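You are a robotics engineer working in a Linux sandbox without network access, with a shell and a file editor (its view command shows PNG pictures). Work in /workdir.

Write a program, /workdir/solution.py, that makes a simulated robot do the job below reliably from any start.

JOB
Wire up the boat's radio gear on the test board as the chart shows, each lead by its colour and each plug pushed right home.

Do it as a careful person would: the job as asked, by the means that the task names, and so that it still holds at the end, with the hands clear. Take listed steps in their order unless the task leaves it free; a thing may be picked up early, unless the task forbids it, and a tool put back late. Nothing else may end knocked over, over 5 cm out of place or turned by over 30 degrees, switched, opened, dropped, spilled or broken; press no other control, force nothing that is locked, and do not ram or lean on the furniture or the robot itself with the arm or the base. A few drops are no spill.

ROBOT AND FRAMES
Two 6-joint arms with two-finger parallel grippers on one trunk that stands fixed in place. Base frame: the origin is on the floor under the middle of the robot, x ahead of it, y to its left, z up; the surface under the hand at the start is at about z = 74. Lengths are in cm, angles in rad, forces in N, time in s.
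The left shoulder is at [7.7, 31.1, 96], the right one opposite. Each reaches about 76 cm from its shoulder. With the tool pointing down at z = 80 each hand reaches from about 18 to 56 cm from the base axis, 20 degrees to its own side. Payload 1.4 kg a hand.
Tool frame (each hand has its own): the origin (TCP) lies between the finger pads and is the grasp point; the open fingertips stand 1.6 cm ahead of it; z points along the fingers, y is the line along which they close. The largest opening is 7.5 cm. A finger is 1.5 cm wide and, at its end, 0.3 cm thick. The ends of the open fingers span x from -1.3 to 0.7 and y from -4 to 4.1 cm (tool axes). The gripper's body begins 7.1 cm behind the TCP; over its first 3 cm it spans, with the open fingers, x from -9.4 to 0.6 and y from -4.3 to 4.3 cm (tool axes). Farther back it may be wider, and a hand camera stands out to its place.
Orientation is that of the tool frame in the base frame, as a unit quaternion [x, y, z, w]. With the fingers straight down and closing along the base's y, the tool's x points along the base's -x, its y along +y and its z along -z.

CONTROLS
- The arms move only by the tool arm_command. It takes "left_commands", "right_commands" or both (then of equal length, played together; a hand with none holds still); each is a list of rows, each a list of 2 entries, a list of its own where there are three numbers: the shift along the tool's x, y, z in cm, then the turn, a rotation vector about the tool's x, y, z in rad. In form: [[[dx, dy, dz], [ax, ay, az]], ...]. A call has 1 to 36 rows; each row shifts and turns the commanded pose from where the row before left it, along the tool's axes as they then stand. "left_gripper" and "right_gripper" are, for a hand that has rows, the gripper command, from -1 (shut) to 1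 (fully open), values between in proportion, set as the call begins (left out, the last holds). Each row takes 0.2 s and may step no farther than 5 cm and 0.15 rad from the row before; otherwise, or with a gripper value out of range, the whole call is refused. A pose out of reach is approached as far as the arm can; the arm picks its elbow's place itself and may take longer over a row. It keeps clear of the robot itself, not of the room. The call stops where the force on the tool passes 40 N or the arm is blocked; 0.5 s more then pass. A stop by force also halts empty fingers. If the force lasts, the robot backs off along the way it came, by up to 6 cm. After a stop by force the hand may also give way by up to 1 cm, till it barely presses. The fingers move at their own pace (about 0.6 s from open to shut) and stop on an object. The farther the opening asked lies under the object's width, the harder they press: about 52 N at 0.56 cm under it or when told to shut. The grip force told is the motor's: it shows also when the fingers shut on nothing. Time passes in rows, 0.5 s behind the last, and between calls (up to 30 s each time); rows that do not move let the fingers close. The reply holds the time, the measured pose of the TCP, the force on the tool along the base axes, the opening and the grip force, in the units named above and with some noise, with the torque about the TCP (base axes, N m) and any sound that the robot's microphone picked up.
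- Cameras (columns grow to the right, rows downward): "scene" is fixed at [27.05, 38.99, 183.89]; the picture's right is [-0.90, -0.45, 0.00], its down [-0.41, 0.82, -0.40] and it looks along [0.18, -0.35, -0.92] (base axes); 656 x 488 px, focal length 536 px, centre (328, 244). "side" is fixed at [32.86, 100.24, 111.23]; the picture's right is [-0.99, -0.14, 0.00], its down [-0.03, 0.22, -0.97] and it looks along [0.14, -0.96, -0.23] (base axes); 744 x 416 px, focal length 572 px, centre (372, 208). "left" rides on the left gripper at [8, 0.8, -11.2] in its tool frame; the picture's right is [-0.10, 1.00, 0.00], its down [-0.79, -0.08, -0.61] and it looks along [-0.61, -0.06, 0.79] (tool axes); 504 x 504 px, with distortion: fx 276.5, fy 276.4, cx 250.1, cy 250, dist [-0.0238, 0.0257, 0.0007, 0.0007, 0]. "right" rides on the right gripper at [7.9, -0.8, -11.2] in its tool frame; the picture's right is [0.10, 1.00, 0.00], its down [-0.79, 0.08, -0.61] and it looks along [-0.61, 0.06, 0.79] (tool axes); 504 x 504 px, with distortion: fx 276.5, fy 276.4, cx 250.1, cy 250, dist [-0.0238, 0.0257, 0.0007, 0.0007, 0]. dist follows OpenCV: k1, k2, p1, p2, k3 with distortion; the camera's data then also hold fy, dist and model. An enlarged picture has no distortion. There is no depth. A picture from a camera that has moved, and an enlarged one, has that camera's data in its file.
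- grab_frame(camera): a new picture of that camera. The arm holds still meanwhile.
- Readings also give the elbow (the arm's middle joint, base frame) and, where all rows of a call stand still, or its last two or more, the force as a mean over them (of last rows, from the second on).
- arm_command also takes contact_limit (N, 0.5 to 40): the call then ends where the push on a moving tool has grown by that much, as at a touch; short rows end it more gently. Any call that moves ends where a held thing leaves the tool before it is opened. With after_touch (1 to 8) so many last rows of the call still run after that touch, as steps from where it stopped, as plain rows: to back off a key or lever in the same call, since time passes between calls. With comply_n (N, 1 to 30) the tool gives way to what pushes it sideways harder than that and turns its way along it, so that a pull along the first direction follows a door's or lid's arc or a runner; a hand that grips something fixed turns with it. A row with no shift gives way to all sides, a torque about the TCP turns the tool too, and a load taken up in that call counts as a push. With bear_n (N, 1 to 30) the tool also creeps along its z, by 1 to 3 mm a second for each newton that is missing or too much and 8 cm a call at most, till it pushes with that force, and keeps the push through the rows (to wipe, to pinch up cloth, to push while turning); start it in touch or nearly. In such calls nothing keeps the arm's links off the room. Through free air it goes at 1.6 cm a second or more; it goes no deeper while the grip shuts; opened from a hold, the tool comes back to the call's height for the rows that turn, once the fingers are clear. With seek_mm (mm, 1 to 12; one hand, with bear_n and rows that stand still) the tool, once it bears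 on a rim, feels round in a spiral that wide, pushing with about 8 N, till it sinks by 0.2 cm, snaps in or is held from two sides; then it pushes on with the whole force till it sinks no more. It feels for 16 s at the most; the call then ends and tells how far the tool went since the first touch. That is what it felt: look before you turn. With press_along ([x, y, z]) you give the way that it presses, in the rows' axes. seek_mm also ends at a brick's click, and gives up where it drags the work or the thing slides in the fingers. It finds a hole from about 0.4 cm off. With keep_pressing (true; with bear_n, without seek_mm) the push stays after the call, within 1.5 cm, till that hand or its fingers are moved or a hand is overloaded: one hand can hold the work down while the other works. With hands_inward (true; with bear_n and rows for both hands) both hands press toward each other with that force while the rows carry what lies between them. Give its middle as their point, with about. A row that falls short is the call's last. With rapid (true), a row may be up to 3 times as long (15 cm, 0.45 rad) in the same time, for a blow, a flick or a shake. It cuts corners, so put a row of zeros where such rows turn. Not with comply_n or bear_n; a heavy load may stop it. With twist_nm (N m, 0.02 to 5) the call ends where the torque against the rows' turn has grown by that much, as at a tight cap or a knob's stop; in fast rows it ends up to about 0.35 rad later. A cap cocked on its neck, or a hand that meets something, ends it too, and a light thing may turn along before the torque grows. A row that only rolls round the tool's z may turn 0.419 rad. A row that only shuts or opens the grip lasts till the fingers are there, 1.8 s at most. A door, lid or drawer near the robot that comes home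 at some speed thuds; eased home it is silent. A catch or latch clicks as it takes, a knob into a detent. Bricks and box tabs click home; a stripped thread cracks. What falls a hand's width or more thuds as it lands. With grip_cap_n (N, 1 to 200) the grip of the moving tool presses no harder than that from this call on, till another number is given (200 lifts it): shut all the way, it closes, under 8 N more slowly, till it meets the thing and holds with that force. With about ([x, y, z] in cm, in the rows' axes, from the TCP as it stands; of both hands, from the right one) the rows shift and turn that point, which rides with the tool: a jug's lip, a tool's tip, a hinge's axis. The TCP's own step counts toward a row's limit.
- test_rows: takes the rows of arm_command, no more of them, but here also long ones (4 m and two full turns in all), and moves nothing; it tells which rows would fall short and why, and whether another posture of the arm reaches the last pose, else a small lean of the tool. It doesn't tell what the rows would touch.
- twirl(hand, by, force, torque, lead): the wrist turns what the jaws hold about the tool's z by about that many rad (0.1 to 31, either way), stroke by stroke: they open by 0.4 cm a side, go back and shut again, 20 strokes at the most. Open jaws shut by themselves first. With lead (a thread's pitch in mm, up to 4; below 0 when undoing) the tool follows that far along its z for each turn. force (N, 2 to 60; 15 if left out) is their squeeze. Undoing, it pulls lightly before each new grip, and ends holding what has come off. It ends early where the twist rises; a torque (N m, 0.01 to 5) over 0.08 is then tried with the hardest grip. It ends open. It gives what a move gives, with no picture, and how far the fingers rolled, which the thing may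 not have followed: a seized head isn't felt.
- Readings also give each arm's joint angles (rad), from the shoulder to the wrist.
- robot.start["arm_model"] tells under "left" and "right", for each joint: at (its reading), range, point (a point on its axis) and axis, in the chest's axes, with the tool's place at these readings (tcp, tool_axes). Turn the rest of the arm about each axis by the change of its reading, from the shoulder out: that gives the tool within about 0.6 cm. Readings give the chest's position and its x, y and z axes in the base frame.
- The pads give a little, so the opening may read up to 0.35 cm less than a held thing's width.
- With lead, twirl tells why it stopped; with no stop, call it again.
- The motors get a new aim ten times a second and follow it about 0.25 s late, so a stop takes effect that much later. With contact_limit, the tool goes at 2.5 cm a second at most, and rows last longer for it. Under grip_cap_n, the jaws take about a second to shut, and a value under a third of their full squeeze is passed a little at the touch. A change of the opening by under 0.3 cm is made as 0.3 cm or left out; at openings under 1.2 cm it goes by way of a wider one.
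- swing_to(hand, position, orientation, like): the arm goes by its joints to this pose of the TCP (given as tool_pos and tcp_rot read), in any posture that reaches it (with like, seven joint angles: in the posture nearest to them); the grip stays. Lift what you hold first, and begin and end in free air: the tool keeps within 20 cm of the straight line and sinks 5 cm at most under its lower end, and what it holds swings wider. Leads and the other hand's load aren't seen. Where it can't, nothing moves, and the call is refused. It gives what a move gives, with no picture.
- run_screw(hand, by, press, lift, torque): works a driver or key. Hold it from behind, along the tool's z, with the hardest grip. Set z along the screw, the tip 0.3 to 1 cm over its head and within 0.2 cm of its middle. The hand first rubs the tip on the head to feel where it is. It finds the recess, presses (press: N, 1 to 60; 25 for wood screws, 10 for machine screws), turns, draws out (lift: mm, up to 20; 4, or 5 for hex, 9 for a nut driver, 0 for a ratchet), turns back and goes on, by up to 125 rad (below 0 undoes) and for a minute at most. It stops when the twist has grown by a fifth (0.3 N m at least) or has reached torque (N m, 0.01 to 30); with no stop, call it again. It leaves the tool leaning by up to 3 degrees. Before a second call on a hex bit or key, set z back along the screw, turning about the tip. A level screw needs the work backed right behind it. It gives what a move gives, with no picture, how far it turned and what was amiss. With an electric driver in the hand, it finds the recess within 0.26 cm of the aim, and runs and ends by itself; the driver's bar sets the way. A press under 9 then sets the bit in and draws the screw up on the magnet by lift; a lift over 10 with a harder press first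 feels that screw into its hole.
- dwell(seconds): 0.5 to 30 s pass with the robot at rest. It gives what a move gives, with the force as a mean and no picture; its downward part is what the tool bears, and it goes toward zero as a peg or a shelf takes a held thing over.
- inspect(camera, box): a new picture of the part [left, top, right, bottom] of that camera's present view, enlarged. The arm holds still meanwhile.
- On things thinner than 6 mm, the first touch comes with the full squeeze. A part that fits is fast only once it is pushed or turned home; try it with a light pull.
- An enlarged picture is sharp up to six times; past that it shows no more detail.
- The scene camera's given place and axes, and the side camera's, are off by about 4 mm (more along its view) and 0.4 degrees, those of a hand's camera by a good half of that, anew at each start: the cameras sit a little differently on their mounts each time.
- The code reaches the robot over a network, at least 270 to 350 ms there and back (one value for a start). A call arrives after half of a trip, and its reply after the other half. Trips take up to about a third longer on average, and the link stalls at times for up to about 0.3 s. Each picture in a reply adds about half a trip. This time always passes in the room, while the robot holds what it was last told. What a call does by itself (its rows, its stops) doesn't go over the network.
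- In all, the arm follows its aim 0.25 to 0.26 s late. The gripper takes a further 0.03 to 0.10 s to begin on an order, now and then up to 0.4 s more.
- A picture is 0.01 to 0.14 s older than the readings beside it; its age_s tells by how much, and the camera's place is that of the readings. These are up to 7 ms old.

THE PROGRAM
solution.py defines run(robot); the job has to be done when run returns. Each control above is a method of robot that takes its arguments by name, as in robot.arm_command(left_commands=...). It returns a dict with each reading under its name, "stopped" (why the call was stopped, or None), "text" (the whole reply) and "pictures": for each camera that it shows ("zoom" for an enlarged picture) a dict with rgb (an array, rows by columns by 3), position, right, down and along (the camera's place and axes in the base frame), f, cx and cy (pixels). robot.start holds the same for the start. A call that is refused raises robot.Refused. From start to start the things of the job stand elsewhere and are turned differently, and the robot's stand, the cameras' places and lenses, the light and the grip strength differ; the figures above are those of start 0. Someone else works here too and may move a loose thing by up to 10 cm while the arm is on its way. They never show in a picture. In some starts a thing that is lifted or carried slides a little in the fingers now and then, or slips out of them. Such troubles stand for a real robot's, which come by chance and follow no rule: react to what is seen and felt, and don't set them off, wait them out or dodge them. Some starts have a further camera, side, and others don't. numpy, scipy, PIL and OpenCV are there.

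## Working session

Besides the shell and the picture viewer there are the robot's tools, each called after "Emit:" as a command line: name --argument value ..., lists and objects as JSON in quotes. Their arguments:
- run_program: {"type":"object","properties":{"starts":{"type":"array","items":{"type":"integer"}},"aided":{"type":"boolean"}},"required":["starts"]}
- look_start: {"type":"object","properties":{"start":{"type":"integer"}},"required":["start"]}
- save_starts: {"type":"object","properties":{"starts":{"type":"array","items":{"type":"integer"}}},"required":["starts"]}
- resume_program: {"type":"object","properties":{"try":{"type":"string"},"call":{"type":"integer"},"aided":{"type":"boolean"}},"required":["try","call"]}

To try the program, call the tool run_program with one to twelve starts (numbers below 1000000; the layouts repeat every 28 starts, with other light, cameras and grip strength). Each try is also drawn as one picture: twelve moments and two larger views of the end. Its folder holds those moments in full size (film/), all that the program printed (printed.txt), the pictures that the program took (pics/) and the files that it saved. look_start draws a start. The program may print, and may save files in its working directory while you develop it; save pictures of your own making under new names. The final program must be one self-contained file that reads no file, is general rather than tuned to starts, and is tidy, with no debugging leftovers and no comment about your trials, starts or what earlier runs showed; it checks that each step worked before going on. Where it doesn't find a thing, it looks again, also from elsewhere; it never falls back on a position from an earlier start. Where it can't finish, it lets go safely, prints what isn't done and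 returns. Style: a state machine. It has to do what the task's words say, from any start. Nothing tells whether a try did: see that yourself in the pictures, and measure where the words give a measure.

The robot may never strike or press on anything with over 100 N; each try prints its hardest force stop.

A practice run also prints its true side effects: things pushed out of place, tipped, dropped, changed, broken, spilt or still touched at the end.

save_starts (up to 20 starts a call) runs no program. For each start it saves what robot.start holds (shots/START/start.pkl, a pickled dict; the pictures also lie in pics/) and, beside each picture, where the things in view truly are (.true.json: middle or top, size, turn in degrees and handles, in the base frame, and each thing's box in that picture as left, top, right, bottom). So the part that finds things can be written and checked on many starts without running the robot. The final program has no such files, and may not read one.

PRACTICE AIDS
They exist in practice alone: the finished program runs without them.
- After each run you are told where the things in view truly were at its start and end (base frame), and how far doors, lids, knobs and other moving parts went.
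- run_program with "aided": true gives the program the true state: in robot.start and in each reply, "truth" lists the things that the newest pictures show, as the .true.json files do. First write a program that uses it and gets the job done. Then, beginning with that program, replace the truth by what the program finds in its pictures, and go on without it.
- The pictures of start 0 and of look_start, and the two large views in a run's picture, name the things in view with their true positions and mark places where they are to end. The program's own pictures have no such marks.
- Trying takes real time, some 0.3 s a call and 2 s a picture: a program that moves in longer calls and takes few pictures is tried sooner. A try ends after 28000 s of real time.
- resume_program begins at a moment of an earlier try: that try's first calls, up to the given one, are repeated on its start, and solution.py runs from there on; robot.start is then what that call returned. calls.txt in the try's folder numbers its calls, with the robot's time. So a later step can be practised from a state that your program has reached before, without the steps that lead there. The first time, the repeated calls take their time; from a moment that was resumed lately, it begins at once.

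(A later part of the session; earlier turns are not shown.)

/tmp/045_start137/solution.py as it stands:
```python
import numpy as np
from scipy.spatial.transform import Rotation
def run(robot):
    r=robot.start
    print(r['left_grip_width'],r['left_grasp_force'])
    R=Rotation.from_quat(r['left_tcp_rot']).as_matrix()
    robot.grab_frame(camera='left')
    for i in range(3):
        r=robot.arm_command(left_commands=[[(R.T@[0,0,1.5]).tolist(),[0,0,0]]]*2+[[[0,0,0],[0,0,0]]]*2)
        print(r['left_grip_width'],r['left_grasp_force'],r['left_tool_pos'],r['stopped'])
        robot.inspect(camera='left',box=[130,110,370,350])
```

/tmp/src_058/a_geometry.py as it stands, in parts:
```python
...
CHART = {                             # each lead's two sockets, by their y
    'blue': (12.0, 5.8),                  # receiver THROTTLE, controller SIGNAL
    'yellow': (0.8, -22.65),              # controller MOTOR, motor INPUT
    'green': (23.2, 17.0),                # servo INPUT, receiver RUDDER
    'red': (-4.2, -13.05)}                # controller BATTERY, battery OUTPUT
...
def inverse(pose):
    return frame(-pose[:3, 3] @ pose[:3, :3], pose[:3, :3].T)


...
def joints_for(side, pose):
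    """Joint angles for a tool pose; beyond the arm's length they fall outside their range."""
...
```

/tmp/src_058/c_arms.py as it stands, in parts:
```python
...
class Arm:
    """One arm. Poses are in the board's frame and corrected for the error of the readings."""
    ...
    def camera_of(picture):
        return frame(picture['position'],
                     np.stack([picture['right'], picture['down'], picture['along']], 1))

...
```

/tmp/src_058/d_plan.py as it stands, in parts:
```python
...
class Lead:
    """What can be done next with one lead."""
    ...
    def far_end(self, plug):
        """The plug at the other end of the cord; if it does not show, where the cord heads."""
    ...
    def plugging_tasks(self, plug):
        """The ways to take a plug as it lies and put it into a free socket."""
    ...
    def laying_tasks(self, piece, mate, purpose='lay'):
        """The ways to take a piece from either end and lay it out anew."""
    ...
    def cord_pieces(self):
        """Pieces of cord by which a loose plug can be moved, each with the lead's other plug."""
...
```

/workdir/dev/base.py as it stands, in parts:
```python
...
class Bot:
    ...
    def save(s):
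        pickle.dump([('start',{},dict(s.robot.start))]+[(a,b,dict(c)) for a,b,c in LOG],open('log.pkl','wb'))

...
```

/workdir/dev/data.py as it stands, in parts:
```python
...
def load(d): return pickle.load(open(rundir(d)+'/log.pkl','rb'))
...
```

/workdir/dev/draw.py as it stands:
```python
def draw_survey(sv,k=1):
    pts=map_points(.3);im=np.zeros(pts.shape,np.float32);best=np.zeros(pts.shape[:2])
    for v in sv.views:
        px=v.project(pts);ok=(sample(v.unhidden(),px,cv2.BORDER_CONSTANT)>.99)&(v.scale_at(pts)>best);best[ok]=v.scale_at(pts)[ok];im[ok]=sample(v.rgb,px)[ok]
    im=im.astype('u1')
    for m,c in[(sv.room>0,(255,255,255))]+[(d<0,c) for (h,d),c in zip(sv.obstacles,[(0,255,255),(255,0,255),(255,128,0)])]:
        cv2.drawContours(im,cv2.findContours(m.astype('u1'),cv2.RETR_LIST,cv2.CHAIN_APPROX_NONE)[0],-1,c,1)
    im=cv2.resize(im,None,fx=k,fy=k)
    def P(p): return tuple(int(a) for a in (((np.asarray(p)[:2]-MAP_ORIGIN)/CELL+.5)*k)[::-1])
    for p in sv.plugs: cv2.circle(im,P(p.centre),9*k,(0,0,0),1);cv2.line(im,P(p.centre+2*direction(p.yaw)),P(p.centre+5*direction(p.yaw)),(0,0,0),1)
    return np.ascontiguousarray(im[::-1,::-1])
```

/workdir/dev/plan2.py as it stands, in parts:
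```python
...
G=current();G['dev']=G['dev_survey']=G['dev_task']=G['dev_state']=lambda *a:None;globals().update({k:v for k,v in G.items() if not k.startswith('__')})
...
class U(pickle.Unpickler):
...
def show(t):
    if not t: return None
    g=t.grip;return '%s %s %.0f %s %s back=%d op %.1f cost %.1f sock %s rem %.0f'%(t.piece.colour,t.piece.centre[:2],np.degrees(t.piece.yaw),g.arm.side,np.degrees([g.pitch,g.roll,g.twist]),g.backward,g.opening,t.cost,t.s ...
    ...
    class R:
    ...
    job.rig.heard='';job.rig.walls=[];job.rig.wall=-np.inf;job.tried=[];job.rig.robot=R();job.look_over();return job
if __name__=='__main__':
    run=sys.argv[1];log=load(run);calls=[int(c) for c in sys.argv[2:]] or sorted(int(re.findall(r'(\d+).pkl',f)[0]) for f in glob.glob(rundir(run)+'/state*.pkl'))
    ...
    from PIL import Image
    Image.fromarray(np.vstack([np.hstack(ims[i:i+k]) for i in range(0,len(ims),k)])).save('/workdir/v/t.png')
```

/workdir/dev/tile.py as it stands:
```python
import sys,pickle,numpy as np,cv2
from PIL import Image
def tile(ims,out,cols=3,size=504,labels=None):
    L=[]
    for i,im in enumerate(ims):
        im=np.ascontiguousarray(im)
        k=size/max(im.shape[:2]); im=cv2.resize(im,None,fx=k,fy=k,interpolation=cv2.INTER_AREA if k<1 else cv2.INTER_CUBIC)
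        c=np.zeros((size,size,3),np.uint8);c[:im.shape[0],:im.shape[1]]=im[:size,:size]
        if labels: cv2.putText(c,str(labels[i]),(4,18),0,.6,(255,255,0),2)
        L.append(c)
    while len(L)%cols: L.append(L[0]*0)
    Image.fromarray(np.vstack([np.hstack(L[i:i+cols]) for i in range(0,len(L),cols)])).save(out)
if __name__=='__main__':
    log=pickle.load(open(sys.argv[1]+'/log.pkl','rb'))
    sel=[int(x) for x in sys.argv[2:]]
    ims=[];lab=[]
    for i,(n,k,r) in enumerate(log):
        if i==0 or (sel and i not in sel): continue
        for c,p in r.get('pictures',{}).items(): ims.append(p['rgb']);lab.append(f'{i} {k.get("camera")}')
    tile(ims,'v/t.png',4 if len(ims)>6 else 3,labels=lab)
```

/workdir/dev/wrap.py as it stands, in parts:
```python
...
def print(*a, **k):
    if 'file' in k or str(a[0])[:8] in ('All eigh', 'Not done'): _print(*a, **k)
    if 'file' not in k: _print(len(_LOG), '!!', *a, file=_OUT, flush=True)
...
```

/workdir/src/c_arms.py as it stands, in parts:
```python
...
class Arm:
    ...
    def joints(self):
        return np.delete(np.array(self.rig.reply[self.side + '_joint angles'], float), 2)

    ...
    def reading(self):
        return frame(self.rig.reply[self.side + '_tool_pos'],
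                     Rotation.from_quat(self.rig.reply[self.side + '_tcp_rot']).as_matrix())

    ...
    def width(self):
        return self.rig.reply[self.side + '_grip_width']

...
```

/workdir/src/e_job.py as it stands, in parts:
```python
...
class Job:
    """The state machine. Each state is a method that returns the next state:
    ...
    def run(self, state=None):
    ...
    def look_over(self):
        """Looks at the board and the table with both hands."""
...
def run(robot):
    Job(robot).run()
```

```bash
cd /workdir && awk '/^class Survey/,0' src/b_vision.py
```

```text
class Survey:
    """What lies on the table, in the board's frame, from views fitted to the board. Where they
    show nothing, the obstacles are those of the earlier survey. The cord of a seated plug is
    taken to hang in the air for `span` cm."""

    def __init__(self, views, seated, board, wall, earlier, span):
        self.views = views
        self.from_wall = apply(board, map_points(0))[..., 1] - wall
        self.seated = {socket: colour for socket, colour in seated.items()
                       if self.shows_seated(colour, socket)}
        points = map_points(0.3)
        sharpness = np.zeros(points.shape[:2])
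        self.shades = earlier.shades.copy() if earlier else np.zeros(points.shape, np.float32)
        self.cords = {colour: np.zeros(points.shape[:2], bool) for colour in CHART}
        for view in views:
            pixels = view.project(points)
            shown = sample(view.unhidden(), pixels, cv2.BORDER_CONSTANT) > 0.99
            shown &= cast(view.eye, points - view.eye)[1] > 1
            better = shown & (view.scale_at(points) > sharpness)
            sharpness[better] = view.scale_at(points)[better]
            self.shades[better] = sample(view.shades, pixels)[better]
            for colour, cord in self.cords.items():
                cord[better] = (sample(view.lead_mask(colour), pixels) > 0.3)[better]
        self.seen = self.shades.any(-1)
        self.chart_obstacles(cv2.GaussianBlur(self.shades, (0, 0), 1))
        for cord in self.cords.values():
            cord &= self.room > 0
        self.clutter = {colour: distance_to(np.any([self.cords[other] for other in CHART
                                                    if other != colour], 0))
                        for colour in CHART}      # the distance from the other leads
        self.loops = {colour: distance_to(np.any([self.cords[other] & (other != colour)
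                                                  for other in {colour, *self.seated.values()}], 0))
                      for colour in CHART}        # and from those of them that hang in sockets
        plugs = [plug for colour in CHART for plug in self.loose_plugs(colour)]
        self.plugs = [plug for plug in plugs if plug.score > 1.15 or not any(
            other.score > plug.score and np.linalg.norm(other.centre - plug.centre) < 1.5
            for other in plugs)]                  # a cord on another lead's plug looks like a plug
        self.overheads = {colour: distance_to(self.raised_parts(colour, span)) for colour in CHART}
        self.overhead = np.min(list(self.overheads.values()), 0)

    def shows_seated(self, colour, socket):
        """False if the views that have this socket in them show no plug in it."""
        body = seated_plug(colour, socket).centre + np.outer(np.linspace(-1.3, 0.7, 9), EX)
        shown = []
        for view in self.views:
            pixels = view.project(body + np.outer([-0.4, 0, 0.4], EY)[:, None])
            if sample(view.unhidden(), pixels, cv2.BORDER_CONSTANT).min() > 0.99:
                shown.append(sample(view.lead_mask(colour), pixels).mean(1).max())
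        dev('seated?', colour, socket, np.array(shown))  # dev
        return max(shown, default=1) > 0.3

    def chart_obstacles(self, shades):
        """Finds the free table, and the distance from low things, tall things and walls."""
        plain = ((np.linalg.norm(shades[..., 1:], axis=-1) < 0.14) & (shades[..., 0] > -0.7)
                 & (self.from_wall > 0))
        bulky = without_thin_parts(self.seen & ~plain, 1.5)
        parts, _ = ndimage.label(bulky)
        bulky &= (np.bincount(parts.ravel()) * CELL ** 2 > 25)[parts]
        parts, _ = ndimage.label(without_thin_parts(self.seen & ~bulky & (self.from_wall > 0), 1.2))
        table = parts == np.bincount(parts[parts > 0], minlength=2).argmax()
        self.room = -distance_to(table)
        columns = np.flatnonzero(table.any(0))
        x, y = MAP_POINTS[table.argmax(0)[columns], columns].T
        self.edge = best_fit(lambda line: robust(np.polyval(line, y) - x), [0, np.median(x)])
        bulky &= (self.inland(MAP_POINTS) > 1) & (self.from_wall > 0)
        low = ndimage.binary_fill_holes(without_thin_parts(
            bulky & (shades[..., 1] > 0.3) & (shades[..., 2] > -0.3 * shades[..., 1]), 0.6))
        tall = without_thin_parts(bulky & (distance_to(low) > 1), 1)
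        self.obstacles = [(3.0, distance_to(low) - 0.3), (10.5, distance_to(tall) - 2.0),
                          (50.0, self.from_wall)]

    def inland(self, points):
        """How far points lie from the table's front edge."""
        return points[..., 0] - np.polyval(self.edge, points[..., 1])

    def loose_plugs(self, colour):
        """The plugs of a lead that lie on the table, each from the view that shows it best."""
        places = map_points(BODY_RADIUS)[(self.room > -0.8) & (self.obstacles[0][1] > 0)
                                         & (MAP_POINTS[..., 0] < 10)]
        found = []
        for view in self.views:
            taken = [view.project(np.array([-2, y, SOCKET_HEIGHT])) for y in self.seated]
            for plug in find_plugs(view, colour, places):
                scale, pixel = view.scale_at(plug.centre), view.project(plug.centre)
                if (cast(view.eye, plug.centre - view.eye)[1] > 1
                        and all(np.linalg.norm(pixel - other) > 1.8 * scale for other in taken)):
                    found.append((plug.score + 0.2 * np.log(scale), plug))
        plugs = []
        for _, plug in sorted(found, key=lambda entry: -entry[0]):
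            if all(np.linalg.norm(plug.centre - other.centre) > 2.8 for other in plugs):
                plugs.append(plug)
        return plugs[:sum(y not in self.seated for y in CHART[colour])]

    def raised_parts(self, colour, span):
        """The cells under a lead's seated plugs, and under its cord till it reaches the table."""
        region = np.zeros(self.room.shape, bool)
        for socket in set(CHART[colour]) & set(self.seated):
            plug = seated_plug(colour, socket)
            points = np.vstack([plug.centre + np.outer(np.arange(-4, 2), EX),
                                self.trace_cord(plug, span)])
            region[cells_of(points)] = True
        return region

    def trace_cord(self, plug, length):
        """Points a cm apart along a plug's cord, as far as it can be followed."""
        masks = [cv2.dilate(view.lead_mask(plug.colour) * view.unhidden(), np.ones((3, 3)))
                 for view in self.views]
        turns = np.linspace(-0.45, 0.45, 9)
        paths, yaws, gains = plug.tail[None, None], np.array([plug.yaw + np.pi]), np.zeros((1, 1))
        for step in range(1, int(length)):
            parents = np.repeat(np.arange(len(paths)), len(turns))
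            bends = np.tile(turns, len(paths))
            yaws = yaws[parents] + bends
            points = paths[parents, -1] + np.stack([np.cos(yaws), np.sin(yaws), 0 * yaws], 1)
            points[:, 2] = np.interp(step, (2, 12), (plug.centre[2], CORD_RADIUS))
            shown = np.max([sample(mask, view.project(points[None]), cv2.BORDER_CONSTANT)[0]
                            for mask, view in zip(masks, self.views)], 0)
            shown *= (look_up(self.room, points) > -0.3) | (step < 6)
            retraced = (np.linalg.norm(paths[parents, :-3] - points[:, None], axis=2) < 0.8).any(1)
            totals = gains[parents, -1] + shown * ~retraced - 0.35 - 0.8 * bends ** 2
            order = np.argsort(-totals)
            cells = np.round(np.c_[points[order, :2] / 0.3, yaws[order] / 0.2])
            kept = order[np.sort(np.unique(cells, axis=0, return_index=True)[1])[:300]]
            paths = np.concatenate([paths[parents[kept]], points[kept, None]], 1)
            gains, yaws = np.c_[gains[parents[kept]], totals[kept]], yaws[kept]
        best, end = np.unravel_index(gains.argmax(), gains.shape)
        return paths[best, :end + 1]

    def clearance(self, centres, radii):
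        """The least room between these spheres and anything that stands on the table."""
        boxes = np.vstack([BOARD_BOXES, BOARD_FITTINGS]
                          + [[-4, y - 0.6, 0, 0, y + 0.6, 4.3] for y in self.seated])
        beyond = np.maximum(boxes[:, :3] - centres[:, None], centres[:, None] - boxes[:, 3:])
        room = (np.linalg.norm(beyond.clip(0), axis=-1) + beyond.max(-1).clip(None, 0)).min(1)
        for height, distance in self.obstacles:
            room = np.minimum(room, np.maximum(look_up(distance, centres), centres[:, 2] - height))
        return (room - radii).min()


# ---------------------------------------------------------------------------- close-ups
def find_edges(view, values, pixels, normals, reach):
    """Where `values` falls along the normals, within `reach` pixels, and whether it does."""
    steps = np.arange(-reach - 4, reach + 4.1, 0.5)
    lines = pixels[:, None] + steps[:, None] * normals[:, None]
    offsets, falls = locate_steps(sample(values, lines), 6)
    near = np.round(offsets[:, None] + len(steps) // 2 + np.arange(-5, 6)).astype(int)
    slopes = np.linalg.norm(np.gradient(sample(view.rgb, lines), axis=1), axis=2)
    slopes = np.take_along_axis(slopes, near, 1)
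    weights = np.clip(slopes - 0.5 * slopes.max(1, keepdims=True), 1e-9, None)
    edges = pixels + ((weights * steps[near]).sum(1) / weights.sum(1))[:, None] * normals
    inside = ((edges > 3) & (edges < np.array(values.shape[::-1]) - 4)).all(1)
    return edges, inside & (falls > 0.15)


def plug_frame(state):
    """From the body's centre, yaw and rise; x runs toward the pin."""
    return frame(state[:3]) @ turned(UP * state[3]) @ turned(-EY * state[4])


def plug_outline(view, state):
    """Points of a plug's outline as the view sees it, their pixels and outward normals."""
    pose = plug_frame(state)
    eye = apply(inverse(pose), view.eye)
    away, facing = np.hypot(*eye[1:]), np.arctan2(eye[2], eye[1])

    def around(x, radius, angle):
        x, radius, angle = np.broadcast_arrays(x, radius, facing + angle)
        return np.stack([x, radius * np.cos(angle), radius * np.sin(angle)], -1)

    curves, half = [], BODY_LENGTH / 2
    for x, radius in ((np.linspace(half - 0.1, 0.15 - half, 14), np.full(14, BODY_RADIUS)),
                      (np.linspace(-half - 0.15, -half - 0.8, 4), np.linspace(0.397, 0.295, 4))):
        taper = (radius[-1] - radius[0]) / (x[-1] - x[0])
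        limb = np.arccos(np.clip((radius[0] + taper * (eye[0] - x[0])) / away, -1, 1))
        curves += [(around(x, radius, angle), around(x, radius + 0.02, angle))
                   for angle in (limb, -limb)]
    limb = np.arccos(min(1, BODY_RADIUS / away))
    for x, radius in ((half, BODY_RADIUS), (0.05 - half, BODY_RADIUS - 0.015)):
        arc = (limb, 2 * np.pi - limb) if (eye[0] - x) * x > 0 else (-limb, limb)
        angles = np.linspace(*arc, 22)[1:-1]
        curves.append((around(x, radius, angles), around(x * 1.02, radius, angles)))
    outline = []
    for points, beyond in curves:
        pixels = view.project(apply(pose, points))
        normals = unit(np.gradient(pixels, axis=0))[:, ::-1] * [1, -1]
        outward = ((view.project(apply(pose, beyond)) - pixels) * normals).sum(1)
        outline.append((points, pixels, normals * np.sign(outward)[:, None]))
    return [np.vstack(part) for part in zip(*outline)]


def fit_plug(view, colour, guess, spread, start=None, held=False):
    """A plug's state (see plug_frame) from its outline, and the share of it that fits."""
    own = np.array(LEAD_SHADES[colour], np.float32)
    values = (np.clip(view.shades[..., 1:] @ own / (own @ own), 0.05, 1.3)
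              * np.clip(view.shades[..., 0] + 2.3, 0, 1))
    state = np.array(guess if start is None else start, float)
    scale = view.scale_at(state[:3])

    def errors(state):
        return ((view.project(apply(plug_frame(state), points)) - edges) * normals).sum(1)

    def residuals(state):
        return np.r_[robust(errors(state) / tolerance)[found] * tolerance / (0.04 * scale),
                     (state - guess) / spread]

    for reach in (0.3, 0.2, 0.12, 0.07, 0.04):
        points, pixels, normals = plug_outline(view, state)
        edges, found = find_edges(view, values, pixels, normals, max(3, round(reach * scale)))
        visible = (abs(points[:, 1]) < 0.45) | (points[:, 0] < -1.15) | (not held)
        found &= visible
        tolerance = max(1.2, reach * scale / 3)
        state = best_fit(residuals, state, spread)
    return state, (found & (abs(errors(state)) < max(1.2, 0.035 * scale))).sum() / visible.sum()


def displacement(views, plug):
    """How far a seated plug's nose is from its socket, in the view that faces it most squarely;
    infinite if it does not show."""
    view = min(views, key=lambda view: abs(view.eye[1] - plug.centre[1]))
    state, share = fit_plug(view, plug.colour, np.r_[plug.centre, 0, 0],
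                            np.array([1, 1, 1, 0.3, 0.3]))
    nose, socket = [apply(pose, EX * BODY_LENGTH / 2)
                    for pose in (plug_frame(state), frame(plug.centre))]
    shift = np.linalg.norm(view.project(nose) - view.project(socket)) / view.scale_at(socket)
    dev('seat', plug.centre[1], share, shift)  # dev
    return shift if share > 0.3 else np.inf


def find_cord(view, piece):
    """The stretch of cord nearest to where this one is expected; None if there is none."""
    mask = view.lead_mask(piece.colour) * view.unhidden()
    offsets, turns = np.arange(-2.5, 2.51, 0.05), np.arange(-0.5, 0.51, 0.05)
    centres = piece.centre + np.outer(offsets, direction(piece.yaw + np.pi / 2))
    scores = np.array([sample(mask, view.project(
        centres[:, None] - UP * (BODY_RADIUS - CORD_RADIUS)
        + np.outer(np.linspace(-1.5, 1.5, 15), direction(piece.yaw + turn))),
        cv2.BORDER_CONSTANT).mean(1) for turn in turns])
    scores = ndimage.gaussian_filter(scores, 1.5) - 0.04 * abs(offsets)
    turn, offset = np.unravel_index(scores.argmax(), scores.shape)
    if scores.max() > 0.4:
        return replace(piece, centre=centres[offset], yaw=piece.yaw + turns[turn])


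def shows_held_cord(view, colour):
    """Whether a cord of this colour comes out from between the shut fingers."""
    points = np.array([[[1.0, y, z] for y in np.arange(-0.5, 0.51, 0.1)]
                       for z in np.arange(-1.5, 2.1, 0.1)])
    return sample(view.lead_mask(colour), view.project(apply(view.tool, points))).max() > 0.5


def search_ring(view, guess, span):
    """Where, within `span` of the guess, the board's face looks most like a socket's ring."""
    offsets = np.arange(-span - 0.85, span + 0.86, 0.05)
    grid = np.stack(np.broadcast_arrays(0, offsets, offsets[:, None]), -1)
    face = sample(np.log(view.rgb.min(-1) + 8), view.project(guess + grid))
    radii = np.hypot(*np.mgrid[-17:18, -17:18]) * 0.05
    scores = cv2.matchTemplate(face, ((radii > 0.3) & (radii < RING_RADIUS)).astype(np.float32),
                               cv2.TM_CCOEFF_NORMED)
    row, column = np.unravel_index(scores.argmax(), scores.shape)
    return guess + grid[row + 17, column + 17]


def fit_ring(view, guess):
    """The centre of the pale ring round a socket, and the share of its rim that fits."""
    angles = np.linspace(0, 2 * np.pi, 72, endpoint=False)
    rim = RING_RADIUS * np.stack([0 * angles, np.cos(angles), np.sin(angles)], 1)
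    values, scale = np.log(view.rgb.min(-1) + 8), view.scale_at(guess)
    centre = np.array(guess, float)

    def errors(centre):
        return ((view.project(centre + rim) - edges) * normals).sum(1)

    def residuals(centre):
        return np.r_[robust(errors(centre) / tolerance)[found] * tolerance / (0.03 * scale),
                     (centre - guess) / [0.12, 0.4, 0.4]]

    for reach in (0.25, 0.15, 0.1, 0.06, 0.04):
        pixels = view.project(centre + rim)
        normals = unit(pixels - view.project(centre))
        edges, found = find_edges(view, values, pixels, normals, max(3, round(reach * scale)))
        tolerance = max(0.7, reach * scale / 4)
        centre = best_fit(residuals, centre, 0.3)
    return centre, (found & (abs(errors(centre)) < max(1, 0.02 * scale))).mean()


def camera_shift(view):
    """How far the camera sits from its given place on the hand, told by where the open
    fingers' dark ends show; None if they do not show clearly."""
    grid = np.moveaxis(np.mgrid[:1, -50:50, -100:70][:, 0], 0, -1) * 0.02
    heels = FINGER_HEEL + np.outer([1, -1], EY) * (view.opening / 2 + 0.15)

    def likeness(heel):
        pixels = [view.project(apply(view.tool, heel + grid + [0, y, z])) for y, z in
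                  ((0, -0.48), (0, -0.16), (0, 0.16), (0.34, -0.16), (-0.34, -0.16))]
        finger, end, *around = [ndimage.uniform_filter(sample(view.shades[..., 0], part), (11, 15))
                                for part in pixels]
        return np.min(around, 0) - np.maximum(finger, end) + around[0] - end

    first, second = map(likeness, heels)
    gaps = np.arange(-12, 13)
    pairs = np.array([[first, np.roll(second, gap, 0)] for gap in gaps])
    scores = pairs.min(1) + pairs.mean(1)
    gap, row, column = np.unravel_index(scores.argmax(), scores.shape)
    if pairs[gap, :, row, column].min() < 0.9 or abs(gaps[gap]) > 9:
        return None
    shown = heels + grid[row, column] - np.outer([0, 0.02 * gaps[gap]], EY)
    pixels = view.project(apply(view.tool, shown))
    return best_fit(lambda shift: np.r_[
        (view.project(apply(view.tool, heels - shift)) - pixels).ravel(), shift / 0.3], np.zeros(3))
```

Emit:
save_starts --starts '[1472]'

```text
shots/1472: start.pkl, pics/000_scene.true.json, pics/000_right.true.json, pics/000_left.true.json, pics/000_side.true.json
```

```bash
cd /workdir && cat dev/replay.py | head -30; cat dev/data.py | head -20; ls runs/060_start1472/pics | head -5
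```

```text
"""capture(run) replays a run's own solution.py against its log; returns [(call, fn, view-state, args, kw, result)]"""
import sys,os,glob,pickle,copy,io,contextlib
sys.path.insert(0,'/workdir/dev')
from data import load,rundir
from tile import tile
def current():
    G={'__name__':'cur'};sys.modules['cur']=type(sys)('cur');G=sys.modules['cur'].__dict__
    exec(''.join(open(f).read() for f in sorted(glob.glob('/workdir/src/*.py')))+open('/workdir/dev/draw.py').read(),G);G['np'].set_printoptions(precision=2,suppress=True,linewidth=220);return G
def capture(run,names=('fit_plug','fit_ring','fit_board','camera_shift'),keep=None):
    d=rundir(run);log=load(run);cwd=os.getcwd();os.makedirs('/tmp/rp',exist_ok=True);os.chdir('/tmp/rp')
    sys.modules['old']=type(sys)('old');G=sys.modules['old'].__dict__;exec(open(d+'/solution.py').read(),G);out=[];n=[0]
    class Ref(Exception): pass
    class R:
        start=log[0][2];Refused=Ref
        def __getattr__(s,name):
            def f(**k):
                n[0]+=1
                if n[0]>=len(log) or log[n[0]][0]!=name or (keep and n[0]>max(keep)): raise KeyboardInterrupt
                return log[n[0]][2]
            return f
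    def wrap(name):
        f=G[name]
        def g(view,*a,**k):
            if keep is not None and n[0] not in keep: return f(view,*a,**k)
            st=dict(view.__dict__);st['rgb']=st['rgb'].astype('f2');st['shades']=st['shades'].astype('f2');r=f(view,*a,**k);out.append((n[0],name,st,a,k,r));return r
        G[name]=g
    for x in names: wrap(x)
    G['dev_survey']=G['dev_state']=lambda *a:0
    try:
        with contextlib.redirect_stdout(io.StringIO()): G['run'](R())
import pickle,glob,numpy as np
def rundir(d):
    import os
    p='/workdir/runs/'+d.rstrip('/')
    return p if os.path.isdir(p) else glob.glob(p+'*')[0]
def load(d): return pickle.load(open(rundir(d)+'/log.pkl','rb'))
RUNS=['015_start1']+['016_start%d'%s for s in(22,30,36,37,42,48)]
def truth(log):
    T={}
    for n,k,r in log:
        for t in r.get('truth',[]) or []: T[(t['name'],tuple(t['centre']))]=t
    return list(T.values())
def board(T):
    b=[t for t in T if t['name']=='radio test board'][0];a=np.radians(b['yaw']+90)
    return np.r_[np.array(b['centre'][:2])-5*np.array([np.cos(a),np.sin(a)]),a]
def views(d):
    log=load(d);last=log[0][2];out=[]
    for i,(n,k,r) in enumerate(log):
        if 'left_tool_pos' in r: last=r
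        if n in('grab_frame','inspect') and k['camera'] in('left','right'): out.append((i,k['camera'],list(r['pictures'].values())[0],last))
000_left.json
000_left.png
000_right.json
000_right.png
000_scene.json
```

```bash
cd /workdir && cat > dev/plan3.py <<'E'
"""python dev/plan3.py RUN : surveys from a final-build run's saved lookout pictures"""
import sys,glob,json,os,pickle,time;sys.path.insert(0,'/workdir/dev')
from plan2 import *
from PIL import Image
def pic(f):
    p=json.load(open(f[:-4]+'.json'));p['rgb']=np.array(Image.open(f).convert('RGB'));return p
def jobs(run,only=None):
    d='/workdir/runs/'+run;start=pickle.load(open('/workdir/shots/%s/start.pkl'%run.split('start')[1],'rb'))
    num=lambda s:int(os.path.basename(s).split('_')[0])
    L={num(f):f for f in glob.glob(d+'/pics/*_left.png')};R={num(f):f for f in glob.glob(d+'/pics/*_right.png')}
    pairs=[(n,L[n],R[n+1]) for n in sorted(L) if n+1 in R and n>0]
    class Rob:
        Refused=KeyError
        def __getattr__(s,name):
            def f(**k):
                r=dict(start);r['pictures']={};r['heard']='';r['stopped']=None
                for arm in job.rig.arms:
                    p=cur[arm.side];tool=Arm.camera_of(p)@inverse(arm.camera_mount)
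                    r[arm.side+'_tool_pos']=tool[:3,3];r[arm.side+'_tcp_rot']=Rotation.from_matrix(tool[:3,:3]).as_quat()
                    r[arm.side+'_joint angles']=np.insert(joints_for(arm.side,tool),2,0);r[arm.side+'_grip_width']=0.0;r['pictures'][arm.side]=p
                return r
            return f
    rob=Rob();rob.start=start;job=Job(rob)
    for i,(n,l,r) in enumerate(pairs):
        if only and i>0 and n not in only: continue
        cur={'left':pic(l),'right':pic(r)}
        job.seated={y:c for c,ys in CHART.items() for y in ys} if i else {}
        try: job.look_over()
        except Setback as e: print(n,e);continue
        yield n,job
if __name__=='__main__':
    only=[int(a) for a in sys.argv[2:]];ims=[]
    for n,job in jobs(sys.argv[1],only):
        if only and n not in only: continue
        job.rig.robot,r=None,job.rig.robot
        class _P(pickle.Pickler):
            def persistent_id(s,o): return o.__name__ if isinstance(o,type) and G.get(o.__name__) is o and o.__module__=='cur' else None
        _P(open('/tmp/sv_%s_%d.pkl'%(sys.argv[1][-4:],n),'wb')).dump(job);job.rig.robot=r
        lead=Lead(job.survey,job.rig,'red');print('==',n,list(job.seated),[(p.colour,p.centre[:2],round(np.degrees(p.yaw))) for p in job.survey.plugs])
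        for name,st in (('plug',[t for p in lead.plugs for t in lead.plugging_tasks(p)]),('lay',[t for p in lead.plugs for t in lead.laying_tasks(p,lead.far_end(p))]),('cord',[t for p,m in lead.cord_pieces() for t in lead.laying_tasks(p,m)])):
            for t in sorted(st,key=lambda t:t.cost)[:3]: print('  ',name,show(t))
        im=draw_survey(job.survey);im=np.ascontiguousarray(im[40:260,200:520]);im=cv2.resize(im,None,fx=2,fy=2);cv2.putText(im,str(n),(3,14),0,.5,(255,255,0));ims.append(im)
    k=2
    while len(ims)%k: ims.append(ims[0]*0)
    Image.fromarray(np.vstack([np.hstack(ims[i:i+k]) for i in range(0,len(ims),k)])).save('/workdir/v/t.png')
E
time python dev/plan3.py 060_start1472 316 351 390 419
```

```text
== 316 [12.0, 5.8, 0.8, -22.65, 23.2, 17.0] [('red', array([ -7.4, -31.8]), -162)]
   lay red [ -7.4 -31.8] -162 right [20.  0.  0.] back=1 op 3.2 cost 4.3 sock None rem 0 spot [-17.2   0.6] 132 summit [[-3.0, -29.0, 26.0], [-25.0, -29.0, 26.0]]
   cord red [ -3.36 -30.49] -165 right [15.  0.  0.] back=1 op 3.2 cost 14.7 sock None rem 4 spot [ -8.5  -10.74] 120 summit []
   cord red [ -1.4  -30.09] -168 right [ 15.   0. -12.] back=1 op 3.2 cost 16.8 sock None rem 6 spot [ -5.85 -11.16] 108 summit []
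   cord red [  0.56 -29.69] -168 right [ 15.   0. -12.] back=1 op 2.4 cost 19.2 sock None rem 8 spot [ -5.36 -12.68] 108 summit []
== 390 [12.0, 5.8, 0.8, -22.65, 23.2, 17.0, -4.2] [('red', array([ -4. , -25.8]), -42)]
== 419 [12.0, 5.8, 0.8, -22.65, 23.2, 17.0] [('red', array([-4.4, -3.2]), -24), ('red', array([ -2.6, -24. ]), -42)]
   plug red [-4.4 -3.2] -24 left [35.  7.  0.] back=0 op 2.4 cost 18.6 sock -4.2 rem 0
   plug red [-4.4 -3.2] -24 left [42.  0.  0.] back=0 op 2.4 cost 18.9 sock -4.2 rem 0
   plug red [-4.4 -3.2] -24 right [35.  7.  0.] back=0 op 2.4 cost 18.9 sock -4.2 rem 0
   lay red [-4.4 -3.2] -24 left [20.  0.  0.] back=0 op 2.4 cost 9.8 sock None rem 0 spot [-17.2  23. ] 84 summit []
   lay red [-4.4 -3.2] -24 right [20.  0.  0.] back=0 op 2.4 cost 24.2 sock None rem 0 spot [-18.6  11.8] 36 summit []
   lay red [-4.4 -3.2] -24 right [10. -7.  0.] back=1 op 2.4 cost 26.0 sock None rem 0 spot [-14.4   9. ] -36 summit []
real	0m33.076s
user	0m30.903s
sys	0m1.518s
```

View /workdir/v/t.png

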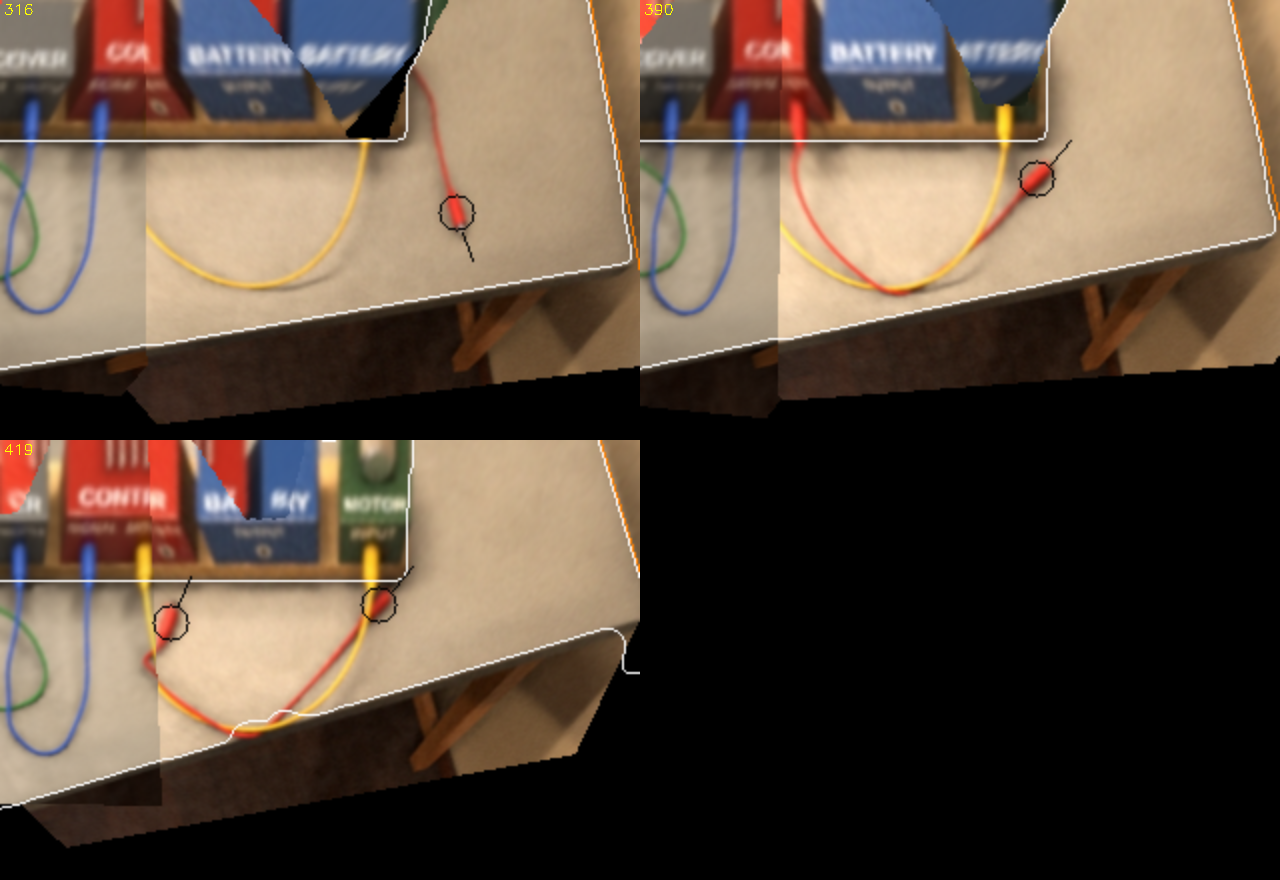

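```bash
cd /workdir && ls runs/060_start1472/pics | grep -E '^3(4|5)' | grep png; sed -i 's/pairs=\[(n,L\[n\],R\[n+1\]) for n in sorted(L) if n+1 in R and n>0\]/pairs=[(n,L[n],R[n+1]) for n in sorted(L) if n+1 in R and n>0]; print([p[0] for p in pairs])/' dev/plan3.py; python dev/plan3.py 060_start1472 316 351
```

```text
350_left.png
352_right.png
357_zoom.png
[5, 32, 82, 127, 166, 202, 241, 282, 316, 390, 419, 454, 459, 464, 490, 513, 549, 575, 608, 623, 647, 670, 708]
== 316 [12.0, 5.8, 0.8, -22.65, 23.2, 17.0] [('red', array([ -7.4, -31.8]), -162)]
   lay red [ -7.4 -31.8] -162 right [20.  0.  0.] back=1 op 3.2 cost 4.3 sock None rem 0 spot [-17.2   0.6] 132 summit [[-3.0, -29.0, 26.0], [-25.0, -29.0, 26.0]]
   cord red [ -3.36 -30.49] -165 right [15.  0.  0.] back=1 op 3.2 cost 14.7 sock None rem 4 spot [ -8.5  -10.74] 120 summit []
   cord red [ -1.4  -30.09] -168 right [ 15.   0. -12.] back=1 op 3.2 cost 16.8 sock None rem 6 spot [ -5.85 -11.16] 108 summit []
   cord red [  0.56 -29.69] -168 right [ 15.   0. -12.] back=1 op 2.4 cost 19.2 sock None rem 8 spot [ -5.36 -12.68] 108 summit []
```

```bash
cd /workdir && sed -i 's/pairs=\[(n,L\[n\],R\[n+1\]) for n in sorted(L) if n+1 in R and n>0\]; print(\[p\[0\] for p in pairs\])/pairs=[(n,L[n],R.get(n+1) or R[n+2]) for n in sorted(L) if (n+1 in R or n+2 in R) and n>0]/' dev/plan3.py; python dev/plan3.py 060_start1472 316 350; python dev/plan2.py 058_start464 2>&1 | grep red
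```

```text
== 316 [12.0, 5.8, 0.8, -22.65, 23.2, 17.0] [('red', array([ -7.4, -31.8]), -162)]
   lay red [ -7.4 -31.8] -162 right [20.  0.  0.] back=1 op 3.2 cost 4.3 sock None rem 0 spot [-17.2   0.6] 132 summit [[-3.0, -29.0, 26.0], [-25.0, -29.0, 26.0]]
   cord red [ -3.36 -30.49] -165 right [15.  0.  0.] back=1 op 3.2 cost 14.7 sock None rem 4 spot [ -8.5  -10.74] 120 summit []
   cord red [ -1.4  -30.09] -168 right [ 15.   0. -12.] back=1 op 3.2 cost 16.8 sock None rem 6 spot [ -5.85 -11.16] 108 summit []
   cord red [  0.56 -29.69] -168 right [ 15.   0. -12.] back=1 op 2.4 cost 19.2 sock None rem 8 spot [ -5.36 -12.68] 108 summit []
== 350 [12.0, 5.8, 0.8, -22.65, 23.2, 17.0] [('red', array([-14.,   2.]), 108), ('red', array([ -2. , -27.8]), -36)]
   plug red [-14.   2.] 108 right [35.  0.  0.] back=0 op 3.2 cost 5.5 sock -4.2 rem 0
   plug red [-14.   2.] 108 right [42.  0.  0.] back=0 op 3.2 cost 5.9 sock -4.2 rem 0
   plug red [ -2.  -27.8] -36 right [42.  0. 24.] back=0 op 3.2 cost 6.7 sock -13.05 rem 0
   lay red [-14.   2.] 108 right [20.  0.  0.] back=0 op 3.2 cost 5.7 sock None rem 0 spot [-6.  -6.4] 60 summit []
   lay red [-14.   2.] 108 left [20.  0.  0.] back=1 op 3.2 cost 5.8 sock None rem 0 spot [-15.8   0.6] 84 summit []
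   lay red [ -2.  -27.8] -36 right [20.  7. 12.] back=0 op 2.4 cost 6.8 sock None rem 0 spot [ -6.  -34.4] -72 summit []
273 red [ -7.4 -31.4] -162 right [20.  0.  0.] back=1 op 3.2 cost 5.8 sock None rem 0 spot [-15.8   0.6] 132 summit [[-3.0, -28.0, 26.0], [-25.0, -28.0, 26.0]] 1.5s wall -47.4
305 red [  1.6 -29.2] -84 right [10.  0.  0.] back=0 op 3.2 cost 7.9 sock None rem 0 spot [ -6.  -34.4] -72 summit [] 6.3s wall -47.2
328 red [ -5.8 -34.6] -78 right [20.  0.  0.] back=0 op 3.2 cost 9.7 sock None rem 0 spot [ -7.4 -30.2] -60 summit [] 6.1s wall -47.3
349 red [ -6.8 -30.6] -66 right [35.  0.  0.] back=0 op 3.2 cost 7.3 sock -13.05 rem 0 0.7s wall -47.2
383 red [ -5.49 -16.67] 134 right [15.  0. 12.] back=1 op 2.4 cost 8.3 sock None rem 3 spot [ -6.8  -33.33] -72 summit [] 3.2s wall -47.3
395 red [ -4.07 -19.05] -168 right [15.  0.  0.] back=1 op 3.2 cost 10.4 sock None rem 5 spot [ -7.3  -31.81] -72 summit [] 1.9s wall -47.3
427 red [-16.09 -17.26] -167 right [15.  0. 24.] back=1 op 3.2 cost 18.7 sock None rem 20 spot [ -7.69 -18.29] -84 summit [[-1.0, -13.0, 16.0]] 0.6s wall -47.4
454 red [ -4.18 -18.73] -6 right [15.  0.  0.] back=0 op 2.4 cost 20.3 sock None rem 25 spot [ -5.36 -10.21] 108 summit [[-6.0, -13.0, 12.0]] 1.2s wall -47.1
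628 red [-11.8  -8.6] 168 right [20.  0.  0.] back=1 op 3.2 cost 10.8 sock None rem 0 spot [ -7.4 -33. ] -72 summit [] 0.7s wall -47.3
655 red [ -9.6 -31.4] -114 left [42. 14. 12.] back=0 op 3.2 cost 4.3 sock -4.2 rem 0 0.3s wall -47.5
671 red [ -9.6 -31.4] -114 left [42. 14. 12.] back=0 op 3.2 cost 4.0 sock -4.2 rem 0 0.3s wall -47.2
706 red [ -9.2 -31.2] -114 left [42. 14. 12.] back=0 op 3.2 cost 4.7 sock -4.2 rem 0 0.3s wall -46.9
730 red [ -9.  -31.6] -114 left [42. 14. 12.] back=0 op 3.2 cost 4.3 sock -4.2 rem 0 0.3s wall -47.2
751 red [ -4.6 -32.8] -108 right [35.  0. 24.] back=0 op 3.2 cost 4.1 sock -4.2 rem 0 0.3s wall -47.3
```

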